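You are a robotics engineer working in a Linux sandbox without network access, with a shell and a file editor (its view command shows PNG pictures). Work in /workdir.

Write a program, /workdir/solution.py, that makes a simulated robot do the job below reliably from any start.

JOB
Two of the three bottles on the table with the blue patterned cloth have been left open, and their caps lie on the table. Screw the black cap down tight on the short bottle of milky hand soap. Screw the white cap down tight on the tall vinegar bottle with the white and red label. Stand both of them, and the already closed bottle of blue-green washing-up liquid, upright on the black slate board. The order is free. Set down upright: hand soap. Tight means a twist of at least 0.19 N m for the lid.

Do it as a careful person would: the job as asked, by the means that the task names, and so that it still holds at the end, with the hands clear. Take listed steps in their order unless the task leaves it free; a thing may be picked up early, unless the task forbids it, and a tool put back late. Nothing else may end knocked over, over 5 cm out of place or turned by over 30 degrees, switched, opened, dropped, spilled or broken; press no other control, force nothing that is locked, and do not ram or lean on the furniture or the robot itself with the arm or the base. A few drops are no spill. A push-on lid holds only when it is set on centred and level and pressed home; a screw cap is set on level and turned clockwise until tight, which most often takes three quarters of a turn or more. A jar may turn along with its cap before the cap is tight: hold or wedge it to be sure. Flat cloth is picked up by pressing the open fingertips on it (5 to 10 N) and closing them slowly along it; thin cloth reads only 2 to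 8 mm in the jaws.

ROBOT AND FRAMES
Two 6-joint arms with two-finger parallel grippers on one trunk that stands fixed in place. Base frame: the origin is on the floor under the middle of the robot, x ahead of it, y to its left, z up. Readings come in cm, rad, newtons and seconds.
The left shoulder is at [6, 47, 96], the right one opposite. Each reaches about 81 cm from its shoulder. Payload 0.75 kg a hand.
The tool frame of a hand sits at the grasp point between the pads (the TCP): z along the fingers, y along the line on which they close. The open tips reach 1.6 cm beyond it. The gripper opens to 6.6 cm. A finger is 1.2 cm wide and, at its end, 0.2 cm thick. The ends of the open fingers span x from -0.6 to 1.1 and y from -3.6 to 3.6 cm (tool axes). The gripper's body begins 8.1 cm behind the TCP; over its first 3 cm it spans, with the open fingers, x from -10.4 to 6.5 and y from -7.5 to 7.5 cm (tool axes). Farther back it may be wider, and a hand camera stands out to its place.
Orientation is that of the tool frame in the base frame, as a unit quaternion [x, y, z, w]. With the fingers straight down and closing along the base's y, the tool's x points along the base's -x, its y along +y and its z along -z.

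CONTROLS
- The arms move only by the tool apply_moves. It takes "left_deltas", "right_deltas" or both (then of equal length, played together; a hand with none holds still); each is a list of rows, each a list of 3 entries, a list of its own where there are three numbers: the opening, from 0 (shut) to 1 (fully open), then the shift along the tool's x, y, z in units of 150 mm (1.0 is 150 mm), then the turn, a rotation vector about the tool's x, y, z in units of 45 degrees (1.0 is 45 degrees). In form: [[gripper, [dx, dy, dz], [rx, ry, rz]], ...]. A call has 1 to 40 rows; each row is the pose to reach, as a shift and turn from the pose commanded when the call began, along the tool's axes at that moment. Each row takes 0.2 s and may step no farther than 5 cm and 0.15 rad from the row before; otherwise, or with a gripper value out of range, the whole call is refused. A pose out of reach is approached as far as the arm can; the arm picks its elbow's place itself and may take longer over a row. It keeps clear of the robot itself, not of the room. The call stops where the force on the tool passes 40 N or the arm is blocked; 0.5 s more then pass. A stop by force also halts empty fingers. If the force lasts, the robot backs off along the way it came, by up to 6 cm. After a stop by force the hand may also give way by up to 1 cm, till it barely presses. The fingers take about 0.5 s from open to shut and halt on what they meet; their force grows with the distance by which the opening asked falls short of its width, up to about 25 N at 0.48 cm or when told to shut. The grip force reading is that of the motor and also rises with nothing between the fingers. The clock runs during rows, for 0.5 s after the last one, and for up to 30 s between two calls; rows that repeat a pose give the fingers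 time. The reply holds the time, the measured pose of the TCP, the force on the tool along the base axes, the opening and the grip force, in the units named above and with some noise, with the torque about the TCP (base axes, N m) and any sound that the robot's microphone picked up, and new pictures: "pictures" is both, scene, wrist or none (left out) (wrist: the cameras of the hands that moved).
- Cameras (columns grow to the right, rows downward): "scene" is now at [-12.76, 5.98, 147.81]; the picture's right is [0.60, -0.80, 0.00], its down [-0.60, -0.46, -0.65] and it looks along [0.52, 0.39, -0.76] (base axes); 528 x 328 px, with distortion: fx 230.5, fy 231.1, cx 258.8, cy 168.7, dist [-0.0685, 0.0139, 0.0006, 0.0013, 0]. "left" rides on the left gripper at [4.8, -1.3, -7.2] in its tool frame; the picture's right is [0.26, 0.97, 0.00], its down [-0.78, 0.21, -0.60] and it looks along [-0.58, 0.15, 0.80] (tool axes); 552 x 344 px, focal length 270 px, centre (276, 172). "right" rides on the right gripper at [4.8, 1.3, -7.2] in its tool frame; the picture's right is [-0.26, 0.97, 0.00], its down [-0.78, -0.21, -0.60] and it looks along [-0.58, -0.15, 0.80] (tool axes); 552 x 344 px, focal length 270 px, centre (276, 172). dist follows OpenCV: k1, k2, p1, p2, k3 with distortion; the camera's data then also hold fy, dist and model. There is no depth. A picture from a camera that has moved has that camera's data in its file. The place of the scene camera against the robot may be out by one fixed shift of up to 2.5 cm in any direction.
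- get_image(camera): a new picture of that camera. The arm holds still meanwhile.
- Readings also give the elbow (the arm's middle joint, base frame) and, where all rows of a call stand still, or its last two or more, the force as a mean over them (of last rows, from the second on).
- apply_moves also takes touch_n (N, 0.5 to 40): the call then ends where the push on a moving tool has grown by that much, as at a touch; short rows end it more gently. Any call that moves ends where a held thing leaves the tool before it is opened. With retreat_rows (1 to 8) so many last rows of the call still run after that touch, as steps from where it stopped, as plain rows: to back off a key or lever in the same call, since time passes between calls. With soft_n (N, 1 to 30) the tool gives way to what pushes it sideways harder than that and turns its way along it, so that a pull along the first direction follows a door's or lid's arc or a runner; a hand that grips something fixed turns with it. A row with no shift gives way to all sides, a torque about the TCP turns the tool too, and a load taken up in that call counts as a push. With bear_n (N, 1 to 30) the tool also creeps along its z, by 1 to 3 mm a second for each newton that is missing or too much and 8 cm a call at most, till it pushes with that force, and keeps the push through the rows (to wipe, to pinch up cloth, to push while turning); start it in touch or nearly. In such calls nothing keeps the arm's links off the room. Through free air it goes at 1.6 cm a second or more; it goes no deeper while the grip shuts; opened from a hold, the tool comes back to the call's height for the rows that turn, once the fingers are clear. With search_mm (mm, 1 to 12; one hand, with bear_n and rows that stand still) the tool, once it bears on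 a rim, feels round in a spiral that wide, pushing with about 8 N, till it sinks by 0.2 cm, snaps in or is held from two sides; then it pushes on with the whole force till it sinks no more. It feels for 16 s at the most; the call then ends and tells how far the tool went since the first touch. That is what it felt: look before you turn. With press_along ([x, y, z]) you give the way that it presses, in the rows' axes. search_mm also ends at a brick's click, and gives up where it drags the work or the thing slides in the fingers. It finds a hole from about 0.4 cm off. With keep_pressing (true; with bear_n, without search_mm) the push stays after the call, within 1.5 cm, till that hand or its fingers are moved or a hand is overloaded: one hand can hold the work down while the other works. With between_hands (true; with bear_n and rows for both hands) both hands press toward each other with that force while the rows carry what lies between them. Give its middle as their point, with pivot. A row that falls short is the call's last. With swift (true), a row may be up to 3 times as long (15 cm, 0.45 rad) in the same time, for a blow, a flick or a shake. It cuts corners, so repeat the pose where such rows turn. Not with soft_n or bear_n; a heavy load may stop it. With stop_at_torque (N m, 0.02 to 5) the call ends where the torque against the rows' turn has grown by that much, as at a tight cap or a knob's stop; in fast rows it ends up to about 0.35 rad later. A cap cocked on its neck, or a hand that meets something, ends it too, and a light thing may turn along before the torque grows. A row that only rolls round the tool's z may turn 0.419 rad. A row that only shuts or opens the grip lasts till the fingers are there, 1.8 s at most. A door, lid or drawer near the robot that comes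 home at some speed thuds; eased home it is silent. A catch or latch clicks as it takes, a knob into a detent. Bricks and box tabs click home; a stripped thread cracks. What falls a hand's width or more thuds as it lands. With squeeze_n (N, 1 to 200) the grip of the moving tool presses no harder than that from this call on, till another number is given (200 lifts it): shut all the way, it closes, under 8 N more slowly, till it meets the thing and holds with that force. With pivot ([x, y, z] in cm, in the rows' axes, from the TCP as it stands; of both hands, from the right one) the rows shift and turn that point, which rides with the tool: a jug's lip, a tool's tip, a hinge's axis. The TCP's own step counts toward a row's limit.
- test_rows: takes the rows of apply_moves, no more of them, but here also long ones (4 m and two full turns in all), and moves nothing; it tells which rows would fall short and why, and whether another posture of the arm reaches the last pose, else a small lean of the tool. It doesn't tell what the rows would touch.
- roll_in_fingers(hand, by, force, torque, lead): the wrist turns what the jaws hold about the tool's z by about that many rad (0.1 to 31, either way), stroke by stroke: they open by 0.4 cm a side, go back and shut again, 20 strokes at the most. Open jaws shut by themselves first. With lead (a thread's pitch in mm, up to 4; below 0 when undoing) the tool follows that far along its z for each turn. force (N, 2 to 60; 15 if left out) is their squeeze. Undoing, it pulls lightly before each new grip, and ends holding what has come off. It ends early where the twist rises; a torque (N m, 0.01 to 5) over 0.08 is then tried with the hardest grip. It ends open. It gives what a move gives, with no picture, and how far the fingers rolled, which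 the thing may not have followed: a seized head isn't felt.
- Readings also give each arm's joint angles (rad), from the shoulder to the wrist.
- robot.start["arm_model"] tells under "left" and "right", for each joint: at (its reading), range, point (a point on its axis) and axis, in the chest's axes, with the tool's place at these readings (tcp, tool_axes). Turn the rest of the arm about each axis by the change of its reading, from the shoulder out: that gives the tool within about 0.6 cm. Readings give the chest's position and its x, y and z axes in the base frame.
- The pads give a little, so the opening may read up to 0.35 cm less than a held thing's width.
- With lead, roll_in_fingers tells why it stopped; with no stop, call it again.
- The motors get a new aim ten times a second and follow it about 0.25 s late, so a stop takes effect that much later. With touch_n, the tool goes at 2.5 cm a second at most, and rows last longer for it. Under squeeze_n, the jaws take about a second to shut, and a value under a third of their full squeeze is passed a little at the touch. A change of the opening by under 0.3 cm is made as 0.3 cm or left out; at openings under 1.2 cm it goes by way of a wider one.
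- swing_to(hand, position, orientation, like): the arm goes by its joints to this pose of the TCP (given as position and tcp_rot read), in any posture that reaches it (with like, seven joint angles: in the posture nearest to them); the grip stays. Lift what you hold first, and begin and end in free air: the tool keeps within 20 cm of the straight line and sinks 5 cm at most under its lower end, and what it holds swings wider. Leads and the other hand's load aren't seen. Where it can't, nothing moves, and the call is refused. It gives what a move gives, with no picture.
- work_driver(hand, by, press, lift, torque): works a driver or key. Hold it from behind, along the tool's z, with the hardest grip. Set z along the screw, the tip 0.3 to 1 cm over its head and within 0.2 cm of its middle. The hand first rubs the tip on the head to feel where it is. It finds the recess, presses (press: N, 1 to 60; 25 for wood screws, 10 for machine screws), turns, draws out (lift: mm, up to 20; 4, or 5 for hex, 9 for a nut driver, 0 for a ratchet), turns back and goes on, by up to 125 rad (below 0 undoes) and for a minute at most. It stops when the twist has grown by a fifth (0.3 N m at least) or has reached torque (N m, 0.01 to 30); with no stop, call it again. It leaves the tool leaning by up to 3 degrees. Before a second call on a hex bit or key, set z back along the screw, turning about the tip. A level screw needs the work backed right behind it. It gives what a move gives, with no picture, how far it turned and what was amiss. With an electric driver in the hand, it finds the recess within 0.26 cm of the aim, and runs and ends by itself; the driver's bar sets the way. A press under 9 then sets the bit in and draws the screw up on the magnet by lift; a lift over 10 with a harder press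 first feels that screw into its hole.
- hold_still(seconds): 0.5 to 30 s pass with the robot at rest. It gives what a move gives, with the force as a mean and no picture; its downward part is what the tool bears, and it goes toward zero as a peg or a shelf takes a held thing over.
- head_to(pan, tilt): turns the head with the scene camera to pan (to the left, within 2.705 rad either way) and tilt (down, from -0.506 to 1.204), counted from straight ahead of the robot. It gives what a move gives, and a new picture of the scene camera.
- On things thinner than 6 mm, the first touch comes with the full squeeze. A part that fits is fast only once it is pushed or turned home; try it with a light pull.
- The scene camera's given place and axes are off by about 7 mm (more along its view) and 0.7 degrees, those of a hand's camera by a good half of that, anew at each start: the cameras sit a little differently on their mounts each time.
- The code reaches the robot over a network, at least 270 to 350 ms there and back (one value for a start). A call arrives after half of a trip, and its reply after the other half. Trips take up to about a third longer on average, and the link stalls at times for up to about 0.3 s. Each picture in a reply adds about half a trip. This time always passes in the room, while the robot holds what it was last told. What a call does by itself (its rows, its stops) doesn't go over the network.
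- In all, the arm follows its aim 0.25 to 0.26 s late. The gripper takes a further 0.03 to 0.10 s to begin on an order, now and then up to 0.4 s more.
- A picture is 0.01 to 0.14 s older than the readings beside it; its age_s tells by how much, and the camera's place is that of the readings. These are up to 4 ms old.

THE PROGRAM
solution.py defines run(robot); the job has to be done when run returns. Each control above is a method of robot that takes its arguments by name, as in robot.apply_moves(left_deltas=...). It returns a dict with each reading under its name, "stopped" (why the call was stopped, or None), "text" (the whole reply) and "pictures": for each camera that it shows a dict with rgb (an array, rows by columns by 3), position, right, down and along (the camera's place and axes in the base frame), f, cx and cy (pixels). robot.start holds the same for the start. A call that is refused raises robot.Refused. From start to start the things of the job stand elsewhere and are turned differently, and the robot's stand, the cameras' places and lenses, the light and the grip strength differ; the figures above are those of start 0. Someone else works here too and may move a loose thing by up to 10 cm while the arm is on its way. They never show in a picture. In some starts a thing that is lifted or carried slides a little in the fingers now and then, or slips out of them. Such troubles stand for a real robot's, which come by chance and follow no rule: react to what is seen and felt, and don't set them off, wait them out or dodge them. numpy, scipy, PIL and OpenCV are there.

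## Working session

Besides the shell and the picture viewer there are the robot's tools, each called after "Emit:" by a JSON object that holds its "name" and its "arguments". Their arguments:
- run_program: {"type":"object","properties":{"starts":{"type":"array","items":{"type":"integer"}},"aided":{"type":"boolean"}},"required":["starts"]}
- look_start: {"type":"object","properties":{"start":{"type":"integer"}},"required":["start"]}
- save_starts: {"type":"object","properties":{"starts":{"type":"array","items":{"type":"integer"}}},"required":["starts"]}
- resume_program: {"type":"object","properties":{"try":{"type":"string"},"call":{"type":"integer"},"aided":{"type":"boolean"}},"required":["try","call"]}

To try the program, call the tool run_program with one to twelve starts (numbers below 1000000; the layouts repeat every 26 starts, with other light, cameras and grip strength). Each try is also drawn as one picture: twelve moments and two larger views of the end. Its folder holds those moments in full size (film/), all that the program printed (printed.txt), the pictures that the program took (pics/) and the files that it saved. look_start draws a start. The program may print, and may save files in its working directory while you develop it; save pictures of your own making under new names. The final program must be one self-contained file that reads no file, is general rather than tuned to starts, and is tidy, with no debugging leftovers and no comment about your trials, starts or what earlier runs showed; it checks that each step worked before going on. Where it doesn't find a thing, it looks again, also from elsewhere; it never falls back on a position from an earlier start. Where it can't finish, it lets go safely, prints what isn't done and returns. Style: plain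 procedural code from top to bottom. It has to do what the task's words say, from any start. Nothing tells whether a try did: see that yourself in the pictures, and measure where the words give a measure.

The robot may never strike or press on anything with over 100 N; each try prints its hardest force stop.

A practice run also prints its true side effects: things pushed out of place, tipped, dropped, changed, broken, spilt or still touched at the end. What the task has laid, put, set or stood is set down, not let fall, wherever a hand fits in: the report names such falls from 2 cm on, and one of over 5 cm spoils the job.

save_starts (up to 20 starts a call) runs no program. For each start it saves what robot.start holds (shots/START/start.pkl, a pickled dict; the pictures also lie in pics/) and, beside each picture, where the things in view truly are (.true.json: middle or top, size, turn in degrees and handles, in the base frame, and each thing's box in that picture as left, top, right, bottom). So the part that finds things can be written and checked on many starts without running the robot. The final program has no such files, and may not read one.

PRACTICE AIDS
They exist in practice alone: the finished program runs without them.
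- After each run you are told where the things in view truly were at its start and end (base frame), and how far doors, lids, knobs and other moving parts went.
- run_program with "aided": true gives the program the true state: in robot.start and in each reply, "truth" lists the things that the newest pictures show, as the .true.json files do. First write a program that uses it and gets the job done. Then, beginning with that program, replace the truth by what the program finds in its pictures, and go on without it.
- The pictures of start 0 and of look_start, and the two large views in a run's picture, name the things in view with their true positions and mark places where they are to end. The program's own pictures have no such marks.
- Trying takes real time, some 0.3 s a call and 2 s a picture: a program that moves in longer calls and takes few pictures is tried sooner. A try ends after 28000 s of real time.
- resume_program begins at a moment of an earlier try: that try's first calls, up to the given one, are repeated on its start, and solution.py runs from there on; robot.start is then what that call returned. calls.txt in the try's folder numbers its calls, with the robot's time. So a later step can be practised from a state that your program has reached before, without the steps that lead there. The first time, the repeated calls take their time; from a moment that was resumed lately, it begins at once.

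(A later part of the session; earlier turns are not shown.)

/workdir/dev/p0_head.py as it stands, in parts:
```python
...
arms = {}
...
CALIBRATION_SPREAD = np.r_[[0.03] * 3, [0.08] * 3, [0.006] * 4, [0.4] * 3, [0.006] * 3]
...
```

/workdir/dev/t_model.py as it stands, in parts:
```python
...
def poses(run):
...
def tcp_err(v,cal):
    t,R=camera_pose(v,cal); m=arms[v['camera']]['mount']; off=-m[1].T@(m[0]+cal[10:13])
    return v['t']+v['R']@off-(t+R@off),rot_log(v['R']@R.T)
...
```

```bash
cd /workdir/dev; cat t_pairs.py t_model.py t_surv.py t_near.py t_ov.py sv.py; cat /tmp/m.txt | head -120
```

```text
from offl import *
# cache SIFT matches among all views of a run
for run in sys.argv[1:]:
    V=loadv(run); t=time.time()
    keep=[]; ns=0
    for v in V:
        sv=v['by']=='look_around/survey'
        if sv and v['things']: 
            ns+=1
            if ns>6: continue
        keep.append(v)
    V=keep
    marks=[cloth_marks(v) for v in V]; places=[unproject(v,m[0],state['table']) for v,m in zip(V,marks)]
    pairs={}
    for a in range(len(V)):
        for b in range(a):
            if V[b]['by']!='look_around/survey' or V[b]['things']: continue
            i,j=match_marks(places[a],marks[a][1],places[b],marks[b][1],5.0)
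            if len(i): pairs[a,b]=marks[a][0][i],marks[b][0][j]
    small=[{k:v[k] for k in('camera','lens','q','t','R','call','by','gap')}|{'first':not v['things'],'pose':v['pose']} for v in V]
    pickle.dump((small,pairs,arms,state['table']),open(f'/workdir/pics/pairs_{run}.pkl','wb'))
    print(run,len(V),[sum(len(p[0]) for k,p in pairs.items() if a in k) for a in range(len(V))],round(time.time()-t))
from offl import *
from scipy.optimize import least_squares
def poses(run):
    "true camera poses of all views by the cloth, with the survey as the map"
    V,pairs,ar,table=pickle.load(open(f'/workdir/pics/pairs_{run}.pkl','rb')); arms.clear(); arms.update(ar); state['table']=table
    S=[k for k,v in enumerate(V) if v['first']]
    adjust([V[k] for k in S],{k:p for k,p in pairs.items() if k[0] in S})
    for k,v in enumerate(V):
        if v['first']: v['n']=999; continue
        v['t'],v['R']=camera_pose(v,arms[v['camera']]['calibration'])
        P=[(p[0],unproject(V[b],p[1],state['table'])) for (a,b),p in pairs.items() if a==k]
        v['n']=sum(len(p[0]) for p in P)
        if v['n']<150: continue
        px,X=np.vstack([p[0] for p in P]),np.vstack([p[1] for p in P])
        r=least_squares(lambda s:(project(nudged(v,s),X)-px).ravel(),np.zeros(6),loss='soft_l1',f_scale=1.0)
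        v['sd']=np.sqrt(np.diag(np.linalg.inv(r.jac.T@r.jac)))*2
        v.update(nudged(v,r.x))
    return [v for v in V if v['n']>=150]
def tcp_err(v,cal):
    t,R=camera_pose(v,cal); m=arms[v['camera']]['mount']; off=-m[1].T@(m[0]+cal[10:13])
    return v['t']+v['R']@off-(t+R@off),rot_log(v['R']@R.T)
if __name__=='__main__':
  out={}
  for run in sys.argv[1:]:
    V=poses(run); out[run]=V,{h:dict(a) for h,a in arms.items()}
    print(run,[arms[h]['calibration'][:10]*1000 for h in HANDS])
    last=None
    for v in V:
        if v['first'] or v['by']=='look_around/survey': continue
        if last is not None and np.abs(last-v['q']).max()<0.25: continue
        last=v['q']
        e,r=tcp_err(v,arms[v['camera']]['calibration'])
        print('  ',v['call'],v['camera'][0],v['by'][:14].ljust(14),v['q'],'tcp',e,'rot',np.degrees(r),v['n'])
  pickle.dump(out,open('/workdir/pics/poses.pkl','wb'))
from offl import *
import itertools
def evaluate(runs,names=SHAPES,near=True,far=True):
  for run in runs:
    V=loadv(run); T=truths(run); g=gauge(V,T)
    groups=[list(x) for k,x in itertools.groupby(V,lambda v:v['by']=='look_around/survey') if k]
    slate=[v['slate'] for v in V if v['slate']][0]; state['slate']=slate
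    for v in V: v.pop('log',None)
    if far:
      for G in groups:
        state['capped']=G[-1]['capped']; t=T[G[-1]['call']]; out=[]
        held=any(v['gap']<4 for v in G)
        for name in names:
            if name in('black cap',) and 'hand soap' in state['capped']: continue
            if name=='white cap' and (held or 'vinegar' in state['capped']): continue
            if name not in t: continue
            p=t[name]+g; f,s=best_foot(looks_of(name),G,grid(p,(0.9,0.9),0.3))
            feet=grid((51,state['middle']),(33,40),0.42); feet=feet[np.linalg.norm((feet-p)[:,:2],axis=1)>2.5]
            f2,s2=best_foot(looks_of(name),G,feet)
            out.append('%s %.2f/%.2f e%.1f%s'%(name[:5],s,s2,np.linalg.norm((f-p)[:2]),' !!' if s<1.3*s2 else ''))
        print(run,G[-1]['call'],' | '.join(out))
    if near:
      for i,v in enumerate(V):
        if v['by'] in('move_bottle/reach_in','reach_in/confirm','cap_bottle/reach_in','pick_cap/confirm','cap_bottle/pick_cap'):
            name=target_of(v) if 'pick' not in v['by'] else min([k for k in v['things'] if 'cap' in k],key=lambda k:np.linalg.norm(v['things'][k]-v['pose'][0]))
            if name not in names: continue
            state['capped']=v['capped']; p=T[v['call']][name]+g
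            if np.linalg.norm((p-v['pose'][0])[:2])>12: continue
            parts=looks_of(name)[:2 if v['t'][2]>p[2]+MOUTH[name]+3 else 1] if name in MOUTH else CAP_FROM_NEAR
            f,s=best_foot(parts,[v],grid(p,(1.2,1.2),0.3))
            feet=grid(p,(8,8),0.3); feet=feet[np.linalg.norm((feet-p)[:,:2],axis=1)>3.5]
            f2,s2=best_foot(parts,[v],feet[::2])
            print('   ',i,v['by'],name[:5],len(parts),'%.2f/%.2f'%(s,s2),(f-p)[:2],' !!' if s<1.3*s2 or s<0.3 else '')
if __name__=='__main__': evaluate(sys.argv[1:])
from offl import *
MOUTH['washing-up liquid']=19.7
def find_top(view,name,foot):
    capped=name in state['capped']
    c=foot+(MOUTH[name]-(1.2 if capped else 1.75))*UP
    return fit_edges(view,c,np.eye(3),CAP_EDGES if capped else RING_EDGES,[1.2,1.2,0.4,0.001])
for run in sys.argv[1:]:
    V=loadv(run); T=truths(run); g=gauge(V,T); print(run,g)
    for i,v in enumerate(V):
        if v['by'] in('move_bottle/reach_in','advance/move_bottle','reach_in/confirm') and v['things']:
            name=target_of(v)
            if name not in MOUTH: continue
            state['capped']=v['capped']; state['slate']=v['slate']; t=T[v['call']][name]+g
            tcp,ax=v['pose']; d=np.r_[ax[:2,2],0]; d/=np.linalg.norm(d); F=np.c_[d,np.cross(UP,d),UP]
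            if np.linalg.norm((t-tcp)[:2])>12: continue
            fit,s=find_top(v,name,t)
            fs=[find_top(v,name,t+o)[1] for o in ([3.5,0,0],[-3.5,0,0],[0,3.5,0],[0,-3.5,0])]
            print(i,v['by'][-9:],name[:5],name in v['capped'],'dist %.1f'%((t-tcp)@d),'fit-true',fit[:3]@F,'%.2f'%s,'false',np.array(fs))
from offl import *
# t_ov.py cols scale run:call[:name] ...   overlay of outline at the believed place (green) and at truth+gauge (red)
ims=[]; cache={}
for a in sys.argv[3:]:
    run,c,name=a.split(':'); name=[k for k in SHAPES if k.startswith(name)][0]
    V=loadv(run); T=truths(run); g=gauge(V,T); v=[v for v in V if v['call']==int(c)][0]
    state['capped']=v['capped']; im=gam(v).copy()
    for foot,col in((v['things'][name],(0,255,0)),(T[v['call']][name]+g,(0,0,255))):
        for part in looks_of(name):
            for p in project(v,outline(v,foot[None],*part[:3])[0][0]): cv2.circle(im,tuple(np.clip(p,-999,999).round().astype(int).tolist()),1,col,-1)
    cv2.putText(im,a[4:],(5,338),0,0.6,(0,255,255),2); ims.append(im); print(a,v['q'])
    del V
sheet(ims,int(sys.argv[1]),float(sys.argv[2]))
from offl import *
# sv.py run cols scale [first last | list]
V=loadv(sys.argv[1]); print(len(V),[(i,v['call'],v['camera'][0],v['by']) for i,v in enumerate(V)] if not sys.argv[4:] else '')
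idx=eval('np.r_['+sys.argv[4]+']') if sys.argv[4:] else range(len(V)); ims=[]
for i in idx:
    v=V[i]; im=gam(v); cv2.putText(im,'%d c%d %s %s'%(i,v['call'],v['camera'][0],v['by']),(5,18),0,0.65,(0,255,255),2); ims.append(im)
sheet(ims,int(sys.argv[2]),float(sys.argv[3]))
026_start11 [array([ 11.03,  17.13,  56.4 , -63.55,  33.34, -17.67,  -1.33, -11.4 ,  -0.5 ,  -5.75]), array([10.46,  8.74, -1.26, -5.05, -5.49, 39.08, -0.53, -0.51, -0.94,  1.61])]
   36 l reach_in/confi [ 1.33  0.21  2.17 -1.88  0.81 -0.7 ] tcp [ 0.5  -0.24  0.34] rot [-0.65 -0.53  0.23] 1259
   52 l move_bottle/co [ 0.83  0.59  1.46 -1.83  0.46 -1.04] tcp [ 0.47  0.05 -0.06] rot [-0.09 -0.25  0.21] 204
   55 l reach_in/confi [0.2  0.59 1.64 1.2  1.58 0.87] tcp [ 0.74 -0.24  0.44] rot [-0.17 -1.3   0.33] 1260
   71 l pick_cap/confi [0.94 0.29 2.01 0.06 0.79 1.62] tcp [ 0.68 -0.41  0.25] rot [-0.48 -0.79  0.34] 544
   82 r reach_in/confi [ 1.28  0.7   1.56 -1.91  0.58 -0.96] tcp [ 0.11  0.01 -0.1 ] rot [-0.05 -0.06 -0.14] 922
   88 l cap_bottle/set [0.76 0.33 1.44 0.06 1.32 2.82] tcp [ 0.27 -0.04  0.1 ] rot [-0.13 -0.32  0.29] 479
   146 l reach_in/confi [ 1.08  0.01  2.56 -2.3   0.78 -0.38] tcp [ 0.72 -0.35  0.61] rot [-0.94 -0.86  0.28] 985
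026_start9 [array([-1.31, -7.28, -5.67, -7.98, 28.31, 20.78,  0.34,  3.02,  1.66, -0.92]), array([-6.22, -7.19,  3.91, 42.11,  6.55, 38.65,  0.13, -0.6 ,  2.06, -0.06])]
   52 l reach_in/confi [ 1.33  0.11  2.34 -1.98  0.83 -0.69] tcp [-0.11  0.01 -0.13] rot [ 0.26  0.26 -0.13] 981
   68 l move_bottle/co [ 0.82  0.64  1.41 -1.75  0.6  -1.16] tcp [-0.08 -0.08 -0.1 ] rot [ 0.05 -0.02 -0.04] 171
   71 r reach_in/confi [ 1.57  0.58  1.37 -1.27  1.62 -1.22] tcp [-0.04 -0.01  0.14] rot [ 0.02  0.12 -0.02] 1604
   81 r advance/move_b [ 1.29  0.24  1.97 -1.43  1.3  -1.02] tcp [0.02 0.03 0.02] rot [ 0.09  0.14 -0.06] 847
   90 l reach_in/confi [0.1  0.57 1.69 1.08 1.66 0.78] tcp [-0.22  0.05 -0.14] rot [0.14 0.26 0.14] 1267
   98 l advance/move_b [0.48 0.54 1.73 1.32 1.38 0.86] tcp [-0.18  0.09 -0.1 ] rot [0.19 0.14 0.1 ] 246
   107 l pick_cap/confi [0.89 0.2  2.19 0.   0.74 1.18] tcp [-0.18  0.2  -0.11] rot [ 0.06  0.24 -0.07] 859
   117 r reach_in/confi [1.04 0.54 1.95 2.72 0.48 0.21] tcp [-0.21  0.11  0.07] rot [ 0.3  -0.11 -0.01] 677
   123 l cap_bottle/set [0.9  0.36 1.42 0.01 1.34 2.78] tcp [-0.01  0.09 -0.02] rot [-0.06  0.14  0.01] 517
   149 l reach_in/confi [ 1.36  0.1   2.06 -1.12  0.93 -1.3 ] tcp [-0.03  0.03 -0.04] rot [ 0.11  0.26 -0.07] 2226
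   157 l advance/move_b [ 0.84  0.67  1.23 -0.91  0.63 -1.92] tcp [-0.05 -0.02 -0.01] rot [-0.01  0.03 -0.08] 437
   166 r pick_cap/confi [ 1.04  0.42  1.84 -0.04  0.9  -1.24] tcp [-0.07 -0.01 -0.06] rot [0.07 0.37 0.22] 442
   176 l reach_in/confi [0.87 0.59 1.54 1.58 0.59 1.2 ] tcp [-0.08  0.02 -0.02] rot [0.11 0.09 0.09] 653
   182 r cap_bottle/set [ 0.86  0.21  1.26 -0.04  1.65 -2.84] tcp [ 0.03 -0.07 -0.14] rot [0.02 0.24 0.14] 1120
   207 r reach_in/confi [ 1.41 -0.18  2.44 -1.69  0.97 -1.  ] tcp [-0.06  0.13  0.1 ] rot [ 0.13  0.08 -0.03] 1666
   215 r advance/move_b [ 1.1   0.64  1.24 -1.49  0.71 -1.5 ] tcp [-0.02  0.01  0.02] rot [ 0.    0.04 -0.12] 240
   221 r move_bottle/co [ 1.21  0.44  1.53 -1.58  0.8  -1.35] tcp [-0.02 -0.01  0.09] rot [ 0.07  0.06 -0.12] 947
026_start3 [array([  8.92,  -1.3 , -15.44, -64.6 ,  10.97,  22.17,   0.5 ,   3.15,   5.81,  -0.95]), array([ -0.55,   5.46,   7.26,  34.72, -45.96, -46.48,  -0.24,  -2.02,  -6.35,  -1.75])]
   34 l reach_in/confi [ 0.54 -0.18  2.71  2.25  0.81  0.51] tcp [-0.09  0.22 -0.31] rot [0.23 0.34 0.08] 973
   54 l reach_in/confi [0.67 0.05 2.17 1.78 0.84 0.96] tcp [ 0.04  0.14 -0.18] rot [0.2  0.13 0.1 ] 671
   69 l move_bottle/co [0.87 0.44 1.6  1.76 0.65 1.17] tcp [ 0.07  0.07 -0.1 ] rot [0.04 0.14 0.14] 395
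   72 l reach_in/confi [-0.08  0.47  1.88  1.13  1.64  0.7 ] tcp [ 0.05  0.12 -0.14] rot [0.22 0.18 0.1 ] 1020
   81 l advance/move_b [0.39 0.52 1.77 1.44 1.32 0.86] tcp [ 0.09  0.13 -0.22] rot [0.16 0.25 0.22] 189
   90 l pick_cap/confi [0.74 0.11 2.32 0.05 0.72 0.99] tcp [-0.09  0.18 -0.12] rot [0.46 0.11 0.11] 612
   101 r reach_in/confi [ 1.19  0.61  1.74 -2.46  0.49 -0.48] tcp [0.18 0.09 0.12] rot [ 0.12 -0.19 -0.03] 709
   107 l cap_bottle/set [0.79 0.38 1.4  0.06 1.36 2.78] tcp [ 0.03 -0.03 -0.03] rot [ 0.16 -0.01  0.15] 310
   136 l reach_in/confi [ 1.11  0.04  2.56 -2.25  0.82 -0.45] tcp [-0.18  0.12 -0.32] rot [ 0.39  0.2  -0.12] 527
   151 l move_bottle/co [ 0.87  0.51  1.72 -1.85  0.71 -0.92] tcp [-0.09  0.03 -0.04] rot [ 0.1   0.07 -0.14] 248
   154 r pick_cap/confi [ 1.08  0.56  1.61 -0.03  1.05 -0.95] tcp [0.09 0.06 0.1 ] rot [ 0.14 -0.22 -0.2 ] 340
   164 l reach_in/confi [0.89 0.57 1.57 1.68 0.59 1.18] tcp [ 0.06  0.09 -0.08] rot [0.09 0.11 0.14] 362
   170 r cap_bottle/set [ 0.85  0.2   1.28 -0.03  1.7  -2.76] tcp [-0.32 -0.03  0.14] rot [ 0.16 -0.62 -0.03] 286
   195 l reach_in/confi [0.86 0.46 1.56 1.69 0.65 1.23] tcp [ 0.02  0.11 -0.09] rot [ 0.02 -0.03  0.1 ] 499
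   205 l advance/move_b [0.42 0.55 1.39 1.5  1.07 1.28] tcp [0.01 0.12 0.06] rot [ 0.04 -0.16  0.11] 271
026_start5 [array([ 14.88,  -6.44, -32.37, -49.37,  36.96, -12.8 ,   0.71,   6.26,   7.35,   2.77]), array([ -4.39,  -5.24, -20.09,  29.46,  13.69, 107.99,   0.52,   4.6 ,   0.07,  -1.85])]
   37 r reach_in/confi [ 0.85 -0.03  2.54  2.53  0.66  0.24] tcp [-0.23 -0.1  -0.32] rot [-0.32  0.2   0.1 ] 1042
   56 r move_bottle/co [0.47 0.61 1.45 1.95 0.41 0.9 ] tcp [ 0.01 -0.02 -0.05] rot [-0.09 -0.01  0.  ] 217
   59 l pick_cap/confi [ 0.85  0.38  1.91  0.05  0.85 -2.  ] tcp [-0.26  0.2  -0.29] rot [ 0.36  0.51 -0.23] 190
   70 r reach_in/confi [ 1.23  0.73  1.54 -1.97  0.5  -1.04] tcp [-0.11  0.02 -0.01] rot [-0.15  0.13  0.18] 337
   76 l cap_bottle/set [0.72 0.41 1.35 0.04 1.35 2.82] tcp [-0.04  0.03 -0.15] rot [ 0.15  0.28 -0.04] 167
   102 l reach_in/confi [0.25 0.15 2.39 1.96 0.93 0.63] tcp [-0.38  0.11 -0.42] rot [ 0.25  0.49 -0.02] 538
   119 l reach_in/confi [0.6  0.52 1.48 1.47 1.02 1.29] tcp [-0.06  0.13 -0.08] rot [-0.16  0.05  0.08] 516
   155 r cap_bottle/set [ 1.14  0.2   1.29 -0.03  1.64 -2.91] tcp [ 0.13 -0.   -0.  ] rot [-0.17  0.3   0.06] 177
   182 r reach_in/confi [ 1.74  0.44  1.61 -1.17  1.72 -1.15] tcp [-0.03 -0.02 -0.06] rot [-0.12 -0.03  0.07] 757
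   199 r move_bottle/co [ 1.22  0.52  1.4  -1.39  1.3  -1.39] tcp [-0.02  0.01 -0.02] rot [-0.1   0.08  0.08] 332
026_start10 [array([ -5.7 ,  -1.43, -14.04,  22.89, -19.56,  47.7 ,   0.31,   1.73,   0.94,   4.01]), array([  8.84,  -3.59,   0.26, -36.31, -21.29,  32.29,   0.16,   1.1 ,   2.34,   0.54])]
   34 l reach_in/confi [ 0.77 -0.15  2.69  2.68  0.7   0.21] tcp [-0.27 -0.04 -0.1 ] rot [-0.05  0.08 -0.22] 1206
025_start2 [array([ 0.92, -0.74, -7.49, 16.17, -5.4 , 45.26,  0.12,  0.22,  0.53,  0.68]), array([-12.5 ,  -0.97,   5.94,  20.1 ,   8.48, -46.28,  -0.  ,  -0.62,  -0.82,  -1.67])]
   34 l reach_in/confi [ 1.11  0.22  2.25 -2.26  0.77 -0.6 ] tcp [ 0.02 -0.02  0.01] rot [-0.11 -0.    0.16] 470
   56 l reach_in/confi [-0.04  0.64  1.66  1.07  1.67  0.74] tcp [-0.11  0.06 -0.03] rot [-0.18  0.03  0.12] 945
   66 l advance/move_b [0.41 0.32 2.24 1.44 1.29 0.56] tcp [-0.1   0.06  0.01] rot [-0.29  0.01  0.16] 177
   75 l pick_cap/confi [ 0.64  0.21  2.15 -0.03  0.8   2.35] tcp [-0.11  0.01 -0.07] rot [-0.05  0.06 -0.12] 735
   86 r reach_in/confi [1.04 0.68 1.72 2.11 0.56 0.72] tcp [ 0.02 -0.   -0.01] rot [-0.18  0.08 -0.15] 236
   103 l screw_down/tak [ 0.94  0.14  1.79 -0.02  1.22  2.71] tcp [-0.1   0.01 -0.02] rot [-0.08  0.07 -0.01] 565
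   117 r advance/cap_bo [1.04 0.65 1.73 2.12 0.59 0.73] tcp [-0.    0.03  0.05] rot [-0.22 -0.13 -0.04] 391
   121 l reach_in/confi [ 1.54 -0.06  2.33 -1.15  1.05 -1.12] tcp [ 0.02 -0.06  0.02] rot [0.04 0.19 0.05] 651
   139 l advance/move_b [ 0.79  0.46  1.53 -1.03  0.59 -1.85] tcp [ 0.06 -0.02 -0.02] rot [0.06 0.12 0.05] 197
   142 r reach_in/confi [ 1.37  0.57  1.45 -1.33  1.4  -1.12] tcp [ 0.1  -0.11  0.06] rot [-0.03 -0.07 -0.  ] 604
   153 r advance/move_b [ 1.27  0.2   2.02 -1.44  1.27 -0.92] tcp [ 0.14 -0.07  0.1 ] rot [ 0.12 -0.01  0.05] 214
   162 r pick_cap/confi [ 0.99  0.6   1.48 -0.03  1.06 -0.56] tcp [ 0.03 -0.07 -0.02] rot [ 0.05 -0.11 -0.04] 661
   173 l reach_in/confi [0.97 0.62 1.58 1.88 0.41 0.98] tcp [-0.07 -0.06  0.08] rot [-0.15 -0.11  0.07] 243
   221 r reach_in/confi [ 1.06  0.84  1.13 -1.37  1.3  -1.2 ] tcp [ 0.14 -0.09  0.1 ] rot [-0.01 -0.01  0.06] 403
   261 r pick_cap/confi [ 1.08  0.73  1.27 -0.02  1.16  0.05] tcp [ 0.01 -0.09 -0.04] rot [-0.06 -0.04 -0.01] 311
   272 l reach_in/confi [0.97 0.63 1.56 1.85 0.41 1.01] tcp [-0.1  -0.09  0.08] rot [-0.09 -0.11  0.06] 247
   319 l reach_in/confi [ 1.16  0.59  1.64 -1.78  0.79 -1.03] tcp [ 0.04 -0.    0.1 ] rot [0.03 0.07 0.16] 598
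026_start6 [array([ 15.45,  -0.44,   5.69, -68.93,  21.49, -26.24,   0.11,  -0.15,   2.1 ,   1.41]), array([-20.99,  -1.93,   8.05,  85.94,  -8.1 ,  -9.47,  -0.18,  -1.21,  -4.06,  -5.73])]
   38 r reach_in/confi [ 0.55 -0.25  2.75  2.28  0.75  0.44] tcp [0.07 0.09 0.05] rot [-0.07 -0.1  -0.02] 2394
   51 r advance/move_b [0.38 0.9  0.95 1.35 0.5  1.56] tcp [ 0.07  0.03 -0.09] rot [0.09 0.16 0.04] 575
   57 r move_bottle/co [0.3  0.64 1.4  1.68 0.58 1.16] tcp [ 0.02 -0.02 -0.02] rot [-0.03 -0.   -0.06] 510
   60 l reach_in/confi [ 1.14  0.28  2.22 -2.14  0.77 -0.5 ] tcp [0.03 0.03 0.  ] rot [-0.17 -0.25 -0.09] 947
   69 l advance/move_b [ 0.91  0.32  2.22 -2.5   0.71 -0.3 ] tcp [-0.01 -0.    0.05] rot [-0.13 -0.22 -0.07] 416
   75 l move_bottle/co [ 1.02  0.13  2.47 -2.38  0.82 -0.32] tcp [ 0.03 -0.01  0.02] rot [-0.12 -0.21 -0.09] 887
   78 l pick_cap/confi [ 0.97  0.59  1.49  0.06  1.04 -1.18] tcp [ 0.09 -0.01  0.06] rot [ 0.08 -0.42  0.2 ] 1093
   89 r reach_in/confi [ 1.22  0.71  1.62 -2.13  0.52 -0.81] tcp [0.02 0.08 0.08] rot [0.02 0.06 0.07] 564
   95 l cap_bottle/set [0.75 0.47 1.24 0.07 1.41 2.83] tcp [0.04 0.01 0.08] rot [ 0.05 -0.12  0.26] 298
   121 r reach_in/confi [ 1.24  0.58  1.65 -2.14  0.57 -0.84] tcp [0.01 0.06 0.07] rot [-0.04  0.05  0.07] 1080
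   131 r advance/move_b [ 0.86  0.78  1.24 -1.6   0.96 -1.22] tcp [0.   0.01 0.01] rot [ 0.18  0.19 -0.01] 187
   140 r reach_in/confi [ 1.26  0.15  2.03 -1.38  1.43 -0.98] tcp [0.02 0.01 0.03] rot [0.21 0.14 0.03] 606
   154 r move_bottle/co [ 1.51  0.35  1.74 -1.27  1.65 -0.99] tcp [0.02 0.04 0.08] rot [0.32 0.15 0.02] 980
   167 l reach_in/confi [0.87 0.56 1.59 1.69 0.6  1.21] tcp [ 0.08  0.09 -0.05] rot [ 0.12  0.08 -0.06] 1038
   173 r cap_bottle/set [ 0.89  0.21  1.27 -0.09  1.67 -2.79] tcp [ 0.01 -0.02 -0.01] rot [ 0.11  0.13 -0.07] 925
   198 r reach_in/confi [ 1.5   0.36  1.72 -1.26  1.65 -1.02] tcp [ 0.03 -0.01  0.06] rot [ 0.15  0.16 -0.01] 966
   213 r move_bottle/co [ 1.16  0.55  1.35 -1.41  1.42 -1.27] tcp [ 0.06 -0.03  0.06] rot [ 0.14  0.14 -0.06] 323
026_start7 [array([  0.37,   0.56, -11.94, -24.93,  27.84,  12.05,   0.25,   1.75,   3.47,   1.6 ]), array([ 8.81, 10.23, -9.64,  0.2 , -3.82, 10.22, -0.38,  0.14, -1.35,  1.31])]
   36 l reach_in/confi [ 0.97 -0.02  2.53  2.78  0.62  0.2 ] tcp [-0.05  0.1  -0.14] rot [ 0.05  0.13 -0.01] 1042
   56 l pick_cap/confi [ 0.86  0.38  1.91  0.02  0.85 -2.  ] tcp [-0.08  0.05 -0.03] rot [ 0.05  0.09 -0.  ] 512
   68 r reach_in/confi [ 1.22  0.72  1.53 -1.92  0.51 -0.97] tcp [ 0.11 -0.09 -0.07] rot [-0.15  0.02 -0.05] 1060
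   74 l cap_bottle/set [0.73 0.4  1.35 0.02 1.36 2.79] tcp [-0.01 -0.02 -0.01] rot [ 0.   -0.06  0.03] 415
   132 l reach_in/confi [ 1.13  0.12  2.44 -2.07  0.86 -0.56] tcp [-0.12  0.08 -0.13] rot [ 0.17  0.07 -0.05] 1347
   141 l advance/move_b [ 0.96  0.71  1.38 -1.78  0.57 -1.1 ] tcp [-0.12  0.02 -0.14] rot [ 0.04 -0.25  0.03] 191
   147 l move_bottle/co [ 1.06  0.5   1.72 -1.87  0.68 -0.93] tcp [-0.09  0.06 -0.08] rot [ 0.04 -0.06  0.01] 364
   150 l reach_in/confi [0.68 0.46 1.56 1.44 1.12 1.22] tcp [ 0.09  0.06 -0.08] rot [-0.03  0.16  0.04] 575
   184 r cap_bottle/set [ 1.12  0.18  1.3   0.    1.66 -2.81] tcp [ 0.02  0.09 -0.09] rot [-0.25  0.    0.03] 257
   211 l reach_in/confi [ 1.7   0.5   1.52 -1.35  1.23 -1.24] tcp [-0.07  0.01  0.01] rot [-0.07  0.05 -0.06] 637
   226 l move_bottle/co [ 1.22  0.35  1.66 -1.56  0.79 -1.24] tcp [-0.07  0.02 -0.07] rot [ 0.01 -0.04 -0.02] 490
026_start8 [array([ 11.74,  -3.25, -15.21, -36.89,  10.34, -19.61,   0.48,   2.71,   8.48,   4.27]), array([ -1.76,  -0.04,  -6.12,   7.45,  -1.36, -50.31,  -0.11,   1.76,   1.32,   1.72])]
   35 l reach_in/confi [ 1.2  -0.    2.51 -1.94  0.9  -0.61] tcp [-0.26  0.15 -0.23] rot [ 0.25  0.24 -0.06] 1222
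   51 l move_bottle/co [ 0.62  0.59  1.49 -1.94  0.46 -0.97] tcp [-0.11  0.38 -0.23] rot [-0.54  0.17 -0.2 ] 349
   54 l reach_in/confi [-0.2   0.48  1.87  1.03  1.71  0.7 ] tcp [-0.07  0.16 -0.15] rot [0.01 0.3  0.1 ] 1832
   62 l advance/move_b [0.36 0.59 1.65 1.39 1.36 0.95] tcp [-0.03  0.26 -0.1 ] rot [-0.11  0.16  0.18] 272
   71 l pick_cap/confi [0.59 0.03 2.45 0.03 0.67 1.01] tcp [-0.27  0.1  -0.14] rot [ 0.29  0.3  -0.07] 1027
   81 r reach_in/confi [0.76 0.76 1.45 1.62 0.72 1.12] tcp [-0.06 -0.03 -0.08] rot [-0.07  0.07 -0.01] 2115
   87 l cap_bottle/set [0.74 0.44 1.31 0.04 1.39 2.82] tcp [ 0.01 -0.03 -0.03] rot [0.06 0.1  0.07] 904
   114 l reach_in/confi [ 1.    0.07  2.51 -2.4   0.77 -0.37] tcp [-0.25  0.2  -0.21] rot [ 0.19  0.25 -0.07] 995
   129 l move_bottle/co [ 0.78  0.44  1.83 -2.    0.66 -0.78] tcp [-0.22  0.13 -0.07] rot [ 0.12  0.17 -0.06] 454
   132 l reach_in/confi [0.51 0.48 1.53 1.27 1.59 1.13] tcp [ 0.07  0.14 -0.05] rot [-0.13  0.29  0.15] 1067
   149 l pick_cap/confi [1.15 0.79 1.18 0.03 1.19 1.42] tcp [-0.11 -0.02  0.06] rot [-0.05  0.18  0.03] 870
   159 r reach_in/confi [0.85 0.51 1.72 1.56 0.79 1.14] tcp [-0.03 -0.05 -0.07] rot [-0.1   0.13 -0.01] 957
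   165 l cap_bottle/set [0.94 0.19 1.3  0.04 1.65 2.82] tcp [ 0.01 -0.05 -0.01] rot [ 0.05  0.14 -0.  ] 532
   192 l reach_in/confi [ 0.33 -0.1   2.36  1.57  1.1   0.98] tcp [-0.07  0.23 -0.19] rot [-0.07  0.26  0.1 ] 1004
   206 l move_bottle/co [0.18 0.46 1.5  1.41 1.28 1.26] tcp [-0.02  0.18 -0.1 ] rot [-0.21  0.15  0.08] 900
025_start0 [array([-12.47,  -4.85,  -3.62,  29.87,  13.19, -25.53,   0.22,   1.55,   1.32,  -2.12]), array([ -1.44, -11.96,  -3.78,  16.39, -15.23,  39.04,   0.22,   3.26,   1.52,   1.08])]
```

```bash
cd /workdir/runs; ls; cat 026_start9/printed.txt | cut -c1-260 | head -150
```

```text
003_start1
004_start1
005_start1
006_start1
007_start1
008_start1
009_start0
009_start11
009_start14
009_start2
009_start25
009_start4
010_start11
011_start11
012_start11
013_start4
014_start4
015_start4
016_start4
017_start4
018_start4
019_start4
020_start4
021_start4
022_start4
023_start4
024_start4
025_start0
025_start1
025_start2
025_start4
026_start10
026_start11
026_start3
026_start5
026_start6
026_start7
026_start8
026_start9
Trouble: row 1 steps farther than a row can; nothing moved.
[12 36s] trouble washi [36.2, 6.2, 84.8] t0; slate [59.0, 5.0, 75.8] t0; hand  [37.0, 19.0, 82.8] t0; vineg [32.8, -2.9, 88.3] t0 
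[50 148s] calibrated True 5.00 75.13 [574, 825, 507, 552, 487, 668, 891, 298, 563, 352, 488, 527, 455, 651] 
[50 148s] slate [58.   5.5] -0.50 0.83 
[50 148s] found washing-up liquid [35.64  6.48 75.13] 0.56  true [36.2, 6.2, 84.8] tilt 0 yaw 157.0
[50 148s] found hand soap [36.42 19.28 75.13] 0.51  true [37.0, 19.0, 82.8] tilt 0 yaw 0.0
[50 148s] found vinegar [32.3  -2.66 75.13] 0.41  true [32.8, -2.9, 88.3] tilt 0 yaw -99.0
[50 148s] found black cap [26.47 22.05 75.13] 0.63 
[50 148s] found white cap [ 26.54 -11.75  75.13] 0.68 
== checkpoint 50 located
[50 148s] move washing-up liquid left 0.30 [35.64  6.48 -0.52] [65.64  6.48 -0.17] 30.51  true [36.2, 6.2, 84.8] tilt 0 yaw 157.0
[52 178s] confirm washing-up liquid [0.17 0.02 0.  ] 0.67 True  true [36.2, 6.2, 84.8] tilt 0 yaw 157.0
[52 178s] top washing-up liquid [-0.36  0.25  0.29  0.  ] 0.60  true [36.2, 6.2, 84.8] tilt 0 yaw 157.0
[54 181s] confirm washing-up liquid [ 0.3  -0.28  0.  ] 0.59 True  true [36.2, 6.2, 84.8] tilt 0 yaw 157.0
[54 181s] top washing-up liquid [-0.22  0.2   0.24  0.  ] 0.60  true [36.2, 6.2, 84.8] tilt 0 yaw 157.0
[56 186s] gripped washing-up liquid 1.41 [ 0.2  -0.11 16.87]  true [36.3, 6.2, 84.9] tilt 1 yaw 157.0
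[59 192s] carry washing-up liquid 1.41 [-0.23 -0.3   0.48]  true [46.7, 7.1, 89.6] tilt 1 yaw 174.0
[60 195s] carry washing-up liquid 1.41 [ 0.19  0.06 -0.12]  true [57.6, 7.5, 89.1] tilt 1 yaw 178.0
[61 197s] carry washing-up liquid 1.41 [-0.16 -0.1  -0.25]  true [66.3, 5.8, 89.0] tilt 0 yaw 177.0
[64 201s]   descended [0.19 0.04 0.05] 
[65 204s] down washing-up liquid [ 0.3  -0.06 -0.47] 1.41  true [66.7, 5.9, 86.6] tilt 0 yaw 175.0
[68 210s] confirm washing-up liquid [-0.56  0.2   0.  ] 0.49 True  true [66.7, 5.9, 86.6] tilt 0 yaw 175.0
[68 210s] top washing-up liquid [ 0.64 -0.14  0.01  0.  ] 0.48  true [66.7, 5.9, 86.6] tilt 0 yaw 175.0
== checkpoint 68 step
[69 217s] work cost hand soap inf None  true [37.0, 19.0, 82.8] tilt 0 yaw 0.0
[69 217s] work cost vinegar inf 11.95  true [32.8, -2.9, 88.3] tilt 0 yaw -99.0
[69 217s] move vinegar right 0.30 [32.3  -2.66 -0.17] [ 35.3  -14.66  -0.17] 11.95  true [32.8, -2.9, 88.3] tilt 0 yaw -99.0
[71 232s] confirm vinegar [-0.45  0.11 -0.  ] 0.47 True  true [32.8, -2.9, 88.3] tilt 0 yaw -99.0
[71 232s] top vinegar [ 0.72 -0.05 -0.23  0.  ] 0.52  true [32.8, -2.9, 88.3] tilt 0 yaw -99.0
[73 235s] confirm vinegar [-0.62  0.02  0.  ] 0.73 True  true [32.8, -2.9, 88.3] tilt 0 yaw -99.0
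[73 235s] top vinegar [ 0.65  0.   -0.29 -0.  ] 0.61  true [32.8, -2.9, 88.3] tilt 0 yaw -99.0
[76 241s] gripped vinegar 2.11 [-0.03  0.08 22.49]  true [32.8, -2.8, 88.3] tilt 0 yaw -99.0
[79 247s] carry vinegar 2.11 [0.19 0.36 0.45]  true [35.8, -13.0, 91.2] tilt 1 yaw -99.0
[80 249s] carry vinegar 2.11 [-0.02 -0.14 -0.01]  true [35.5, -15.1, 90.8] tilt 0 yaw -99.0
[83 253s]   descended [0.09 0.09 0.04] 
[84 256s] down vinegar [ 0.14  0.21 -0.26] 2.11  true [35.7, -14.7, 88.3] tilt 0 yaw -99.0
[87 261s] confirm vinegar [-0.61 -0.02  0.  ] 0.49 True  true [35.7, -14.7, 88.3] tilt 0 yaw -98.0
[87 261s] top vinegar [ 0.84  0.06 -0.28 -0.  ] 0.55  true [35.7, -14.7, 88.3] tilt 0 yaw -98.0
== checkpoint 87 step
[88 268s] work cost hand soap inf 9.08  true [37.0, 19.0, 82.8] tilt 0 yaw 0.0
[88 268s] move hand soap left 0.30 [36.42 19.28 -2.09] [34.92 10.28 -2.09] 9.08  true [37.0, 19.0, 82.8] tilt 0 yaw 0.0
[90 278s] confirm hand soap [ 0.21 -0.05 -0.  ] 0.70 True  true [37.0, 19.0, 82.8] tilt 0 yaw 0.0
[90 278s] top hand soap [-0.29 -0.31 -0.05  0.  ] 0.62  true [37.0, 19.0, 82.8] tilt 0 yaw 0.0
[92 281s] confirm hand soap [0.28 0.37 0.  ] 0.82 True  true [37.0, 19.0, 82.8] tilt 0 yaw 0.0
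[92 281s] top hand soap [-0.19 -0.23  0.04  0.  ] 0.63  true [37.0, 19.0, 82.8] tilt 0 yaw 0.0
[94 285s] gripped hand soap 2.08 [ 0.12 -0.1  14.31]  true [37.1, 19.0, 82.8] tilt 0 yaw 0.0
[97 291s] carry hand soap 2.08 [-0.05  0.26  0.07]  true [35.3, 10.6, 86.7] tilt 1 yaw 0.0
[100 296s]   descended [-0.14 -0.01  0.1 ] 
[101 298s] down hand soap [-0.04 -0.09  0.01] 2.08  true [35.3, 10.3, 82.8] tilt 1 yaw 0.0
[104 304s] confirm hand soap [-0.13  0.33  0.  ] 0.93 True  true [35.1, 10.4, 82.8] tilt 0 yaw 0.0
[104 304s] top hand soap [-0.21 -0.23  0.01 -0.  ] 0.57  true [35.1, 10.4, 82.8] tilt 0 yaw 0.0
== checkpoint 104 step
[105 309s] work cost hand soap 5.67 None  true [35.1, 10.4, 82.8] tilt 0 yaw 0.0
[105 309s] cap hand soap left  true [35.1, 10.4, 82.8] tilt 0 yaw 0.0
[107 314s] confirm black cap [ 0.05 -0.08  0.  ] 1.00 False 
[112 321s]   descended [-0.03  0.03 -0.08] 
[113 323s] gripped black cap 2.82 [-0.06 -0.08  1.71] 
[117 338s] confirm hand soap [0.15 0.02 0.  ] 0.99 False  true [35.1, 10.4, 82.8] tilt 0 yaw 0.0
[119 341s] confirm hand soap [ 0.05 -0.    0.  ] 0.87 False  true [35.1, 10.4, 82.8] tilt 0 yaw 0.0
[121 345s] gripped hand soap 6.14 [-0.03 -0.24  7.67]  true [35.3, 10.3, 82.8] tilt 1 yaw -1.0
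== checkpoint 121 held
[123 347s] held cap [-0.04  0.03  0.22 -0.01] 0.63 
[123 347s] top hand soap [ 0.15  0.28  0.04 -0.  ] 0.59  true [35.3, 10.4, 82.8] tilt 1 yaw -1.0
[127 353s]   descended [ 0.06 -0.16  0.31] 
[128 357s] set hand soap [ 0.36 -0.17  0.76] lid [35.6, 10.3, 90.7] t7 y90.0  true [35.5, 10.4, 82.8] tilt 1 yaw -2.0
[131 361s] top hand soap [ 0.12 -0.03  0.02  0.  ] 0.64  true [35.4, 10.4, 82.8] tilt 1 yaw -1.0
[131 361s] cap on neck hand soap lid [35.5, 10.3, 90.6] t1 y89.0  true [35.4, 10.4, 82.8] tilt 1 yaw -1.0
[135 367s]   descended [0.07 0.   0.09] 
[136 369s] regripped hand soap 2.82  true [35.4, 10.4, 82.8] tilt 1 yaw -1.0
   [137] stopped: stopped in row 33 (left hand): the torque grew by the amount asked; the commanded pose is now the measured one
[140 385s] tighten [0.33 0.38 0.53] 2.82 
[140 385s] turned hand soap 4.72 True [-0.05  0.03 16.04] lid [35.5, 10.4, 90.3] t1 y178.0  true [35.4, 10.4, 82.8] tilt 1 yaw -2.0
== checkpoint 146 step
[147 413s] move hand soap left 0.65 [35.   10.56 -0.17] [56.    6.06 -0.17] 7.99  true [35.4, 10.5, 82.8] tilt 0 yaw -2.0
[149 424s] confirm hand soap [-0.28  0.22  0.  ] 0.60 True  true [35.4, 10.5, 82.8] tilt 0 yaw -2.0
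[149 424s] top hand soap [-0.02 -0.03  0.06 -0.  ] 0.68  true [35.4, 10.5, 82.8] tilt 0 yaw -2.0
[151 427s] confirm hand soap [0.08 0.04 0.  ] 0.69 True  true [35.4, 10.5, 82.8] tilt 0 yaw -2.0
[151 427s] top hand soap [-0.05 -0.    0.07 -0.  ] 0.71  true [35.4, 10.5, 82.8] tilt 0 yaw -2.0
[153 431s] gripped hand soap 2.78 [-0.1  -0.1  15.23]  true [35.4, 10.4, 82.8] tilt 0 yaw -2.0
[155 436s] carry hand soap 2.78 [-0.19 -0.05  0.29]  true [46.2, 10.1, 87.3] tilt 0 yaw -2.0
[156 439s] carry hand soap 2.78 [ 0.02 -0.13 -0.25]  true [56.9, 5.5, 86.8] tilt 0 yaw -2.0
[159 443s]   descended [0.01 0.01 0.17] 
[160 446s] down hand soap [ 0.15 -0.09 -0.29] 2.78  true [57.0, 5.5, 84.6] tilt 0 yaw -2.0
[163 451s] confirm hand soap [0.17 0.04 0.  ] 0.81 True  true [57.1, 5.5, 84.6] tilt 0 yaw -2.0
[163 451s] top hand soap [ 0.02  0.06 -0.02  0.  ] 0.69  true [57.1, 5.5, 84.6] tilt 0 yaw -2.0
== checkpoint 163 step
[164 459s] work cost vinegar 8.24 None  true [35.7, -14.7, 88.3] tilt 0 yaw -98.0
[164 459s] cap vinegar right  true [35.7, -14.7, 88.3] tilt 0 yaw -98.0
[166 466s] confirm white cap [ 0.19 -0.15 -0.  ] 1.00 False 
[171 474s]   descended [-0.1  -0.07 -0.13] 
[172 476s] gripped white cap 2.78 [-0.01 -0.02  1.7 ] 
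[176 490s] confirm vinegar [-0.4 -0.1  0. ] 0.58 False  true [35.7, -14.7, 88.3] tilt 0 yaw -98.0
[178 493s] confirm vinegar [-0.16 -0.27  0.  ] 0.57 False  true [35.7, -14.7, 88.3] tilt 0 yaw -98.0
[180 497s] gripped vinegar 4.80 [ 0.17  0.36 14.17]  true [35.6, -14.8, 88.3] tilt 1 yaw -98.0
== checkpoint 180 held
[182 500s] held cap [ 0.02 -0.08  0.21 -0.01] 0.69 
[182 500s] top vinegar [-0.09  0.15 -0.04 -0.  ] 0.64  true [35.6, -14.8, 88.3] tilt 1 yaw -98.0
[186 506s]   descended [ 0.01  0.   -0.18] 
[187 509s] set vinegar [0.48 0.09 0.68] lid [35.7, -14.8, 101.7] t9 y81.0  true [35.7, -14.8, 88.3] tilt 0 yaw -98.0
[190 514s] top vinegar [ 0.36  0.01  0.34 -0.  ] 0.49  true [35.7, -14.8, 88.3] tilt 0 yaw -98.0
[190 514s] cap on neck vinegar lid [35.6, -14.9, 101.6] t0 y75.0  true [35.7, -14.8, 88.3] tilt 0 yaw -98.0
[194 520s]   descended [-0.04 -0.01 -0.01] 
[195 521s] regripped vinegar 2.78  true [35.7, -14.9, 88.3] tilt 1 yaw -98.0
   [196] stopped: stopped in row 34 (right hand): the torque grew by the amount asked; the commanded pose is now the measured one
[199 533s] tighten [0.34 0.33 0.52] 2.78 
[199 533s] turned vinegar 4.81 True [-0.28  0.05 27.14] lid [35.5, -15.0, 101.3] t1 y162.0  true [35.6, -14.9, 88.3] tilt 1 yaw -100.0
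== checkpoint 204 step
[205 550s] move vinegar right 0.30 [ 35.39 -14.62   0.35] [47.39  4.88  0.35] 7.77  true [35.7, -14.8, 88.3] tilt 0 yaw -100.0
[207 561s] confirm vinegar [0.09 0.06 0.  ] 0.41 True  true [35.7, -14.8, 88.3] tilt 0 yaw -100.0
[207 561s] top vinegar [-0.69 -0.28 -0.15 -0.  ] 0.34  true [35.7, -14.8, 88.3] tilt 0 yaw -100.0
[209 564s] confirm vinegar [-0.33  0.03  0.  ] 0.59 True  true [35.7, -14.8, 88.3] tilt 0 yaw -100.0
[209 564s] top vinegar [-0.75 -0.57  0.11  0.  ] 0.43  true [35.7, -14.8, 88.3] tilt 0 yaw -100.0
[211 568s] gripped vinegar 2.40 [-0.15  0.15 22.81]  true [35.7, -14.8, 88.3] tilt 0 yaw -100.0
[213 573s] carry vinegar 2.40 [-0.16  0.2  -0.14]  true [41.4, -3.9, 92.1] tilt 1 yaw -100.0
[214 576s] carry vinegar 2.40 [ 0.1  -0.06 -0.05]  true [49.1, 4.8, 92.1] tilt 0 yaw -101.0
[217 580s]   descended [0.03 0.05 0.04] 
[218 582s] down vinegar [ 0.05 -0.    0.08] 2.40  true [49.2, 4.9, 90.1] tilt 1 yaw -100.0
[221 587s] confirm vinegar [1.77 1.25 0.  ] 0.42 True  true [49.3, 5.0, 90.1] tilt 0 yaw -100.0
Trouble: the vinegar is not where it was.
[221 587s] trouble washi [66.7, 5.9, 86.6] t0; slate [59.0, 5.0, 75.8] t0; hand  [57.1, 5.5, 84.6] t0; vineg [49.3, 5.0, 90.1] t0; lid [49.3, 5.0, 103.0] t0; lid [57.1, 5.5, 92.0] t0; lid [66.7, 5.9, 96.0] t0 
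[256 703s] slate [57.5  5.5] -0.50 0.28 
Trouble: the slate is not to be seen.
[256 703s] trouble washi [66.7, 5.9, 86.6] t0; slate [59.0, 5.0, 75.8] t0; hand  [57.1, 5.5, 84.6] t0; vineg [49.3, 5.0, 90.1] t0 
Done.
real 2055 [(200, 1802), (62, 205)]
```

```bash
cd /workdir/dev; ls ../pics/pairs_*; cat > t_prior.py <<'E'
import offl
from offl import *
import t_model
from t_model import poses,tcp_err
runs=sorted(os.path.basename(p)[6:-4] for p in glob.glob('/workdir/pics/pairs_*.pkl'))
for sag in map(float,sys.argv[1:]):
    CALIBRATION_SPREAD[6:10]=sag; out=[]; t=time.time()
    for run in runs:
        V=poses(run)
        E=np.array([np.r_[tcp_err(v,arms[v['camera']]['calibration'])] for v in V if not v['first'] and v['by']!='look_around/survey'])
        out.append((np.sqrt((E[:,:3]**2).sum(1).mean()),np.linalg.norm(E[:,:3],axis=1).max(),np.degrees(np.linalg.norm(E[:,3:],axis=1)).max()))
    print(sag,round(time.time()-t)); print(np.array(out).T, np.mean(out,0))
print(runs)
E
(timeout 560 python3 t_prior.py 0.006 0.001 > /tmp/a.txt &  timeout 560 python3 t_prior.py 0.002 0.0003 > /tmp/b.txt; wait); cat /tmp/a.txt /tmp/b.txt
```

```text
../pics/pairs_025_start0.pkl
../pics/pairs_025_start1.pkl
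../pics/pairs_025_start2.pkl
../pics/pairs_025_start4.pkl
../pics/pairs_026_start10.pkl
../pics/pairs_026_start11.pkl
../pics/pairs_026_start3.pkl
../pics/pairs_026_start5.pkl
../pics/pairs_026_start6.pkl
../pics/pairs_026_start7.pkl
../pics/pairs_026_start8.pkl
../pics/pairs_026_start9.pkl
0.006 50
[[0.16 0.4  0.12 0.11 0.28 0.72 0.24 0.3  0.09 0.15 0.25 0.17]
 [0.3  0.64 0.21 0.19 0.29 1.   0.44 0.68 0.16 0.24 0.45 0.29]
 [0.52 0.67 0.34 0.5  0.29 1.36 0.64 0.66 0.47 0.33 0.6  0.44]] [0.25 0.41 0.57]
0.001 48
[[0.09 0.32 0.12 0.1  0.23 0.41 0.16 0.14 0.1  0.12 0.17 0.14]
 [0.17 0.51 0.22 0.16 0.23 0.52 0.39 0.32 0.18 0.23 0.39 0.29]
 [0.34 0.53 0.36 0.44 0.23 0.82 0.53 0.34 0.5  0.32 0.7  0.44]] [0.17 0.3  0.46]
['025_start0', '025_start1', '025_start2', '025_start4', '026_start10', '026_start11', '026_start3', '026_start5', '026_start6', '026_start7', '026_start8', '026_start9']
0.002 48
[[0.1  0.34 0.12 0.1  0.26 0.52 0.18 0.2  0.1  0.13 0.19 0.15]
 [0.17 0.51 0.21 0.17 0.26 0.68 0.38 0.46 0.18 0.23 0.4  0.29]
 [0.35 0.53 0.36 0.45 0.25 1.01 0.55 0.46 0.49 0.32 0.68 0.43]] [0.2  0.33 0.49]
0.0003 50
[[0.09 0.31 0.13 0.1  0.22 0.36 0.16 0.12 0.1  0.11 0.18 0.13]
 [0.17 0.5  0.22 0.16 0.22 0.47 0.4  0.24 0.19 0.22 0.41 0.29]
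 [0.34 0.52 0.37 0.43 0.2  0.72 0.52 0.34 0.5  0.31 0.69 0.44]] [0.17 0.29 0.45]
['025_start0', '025_start1', '025_start2', '025_start4', '026_start10', '026_start11', '026_start3', '026_start5', '026_start6', '026_start7', '026_start8', '026_start9']
```

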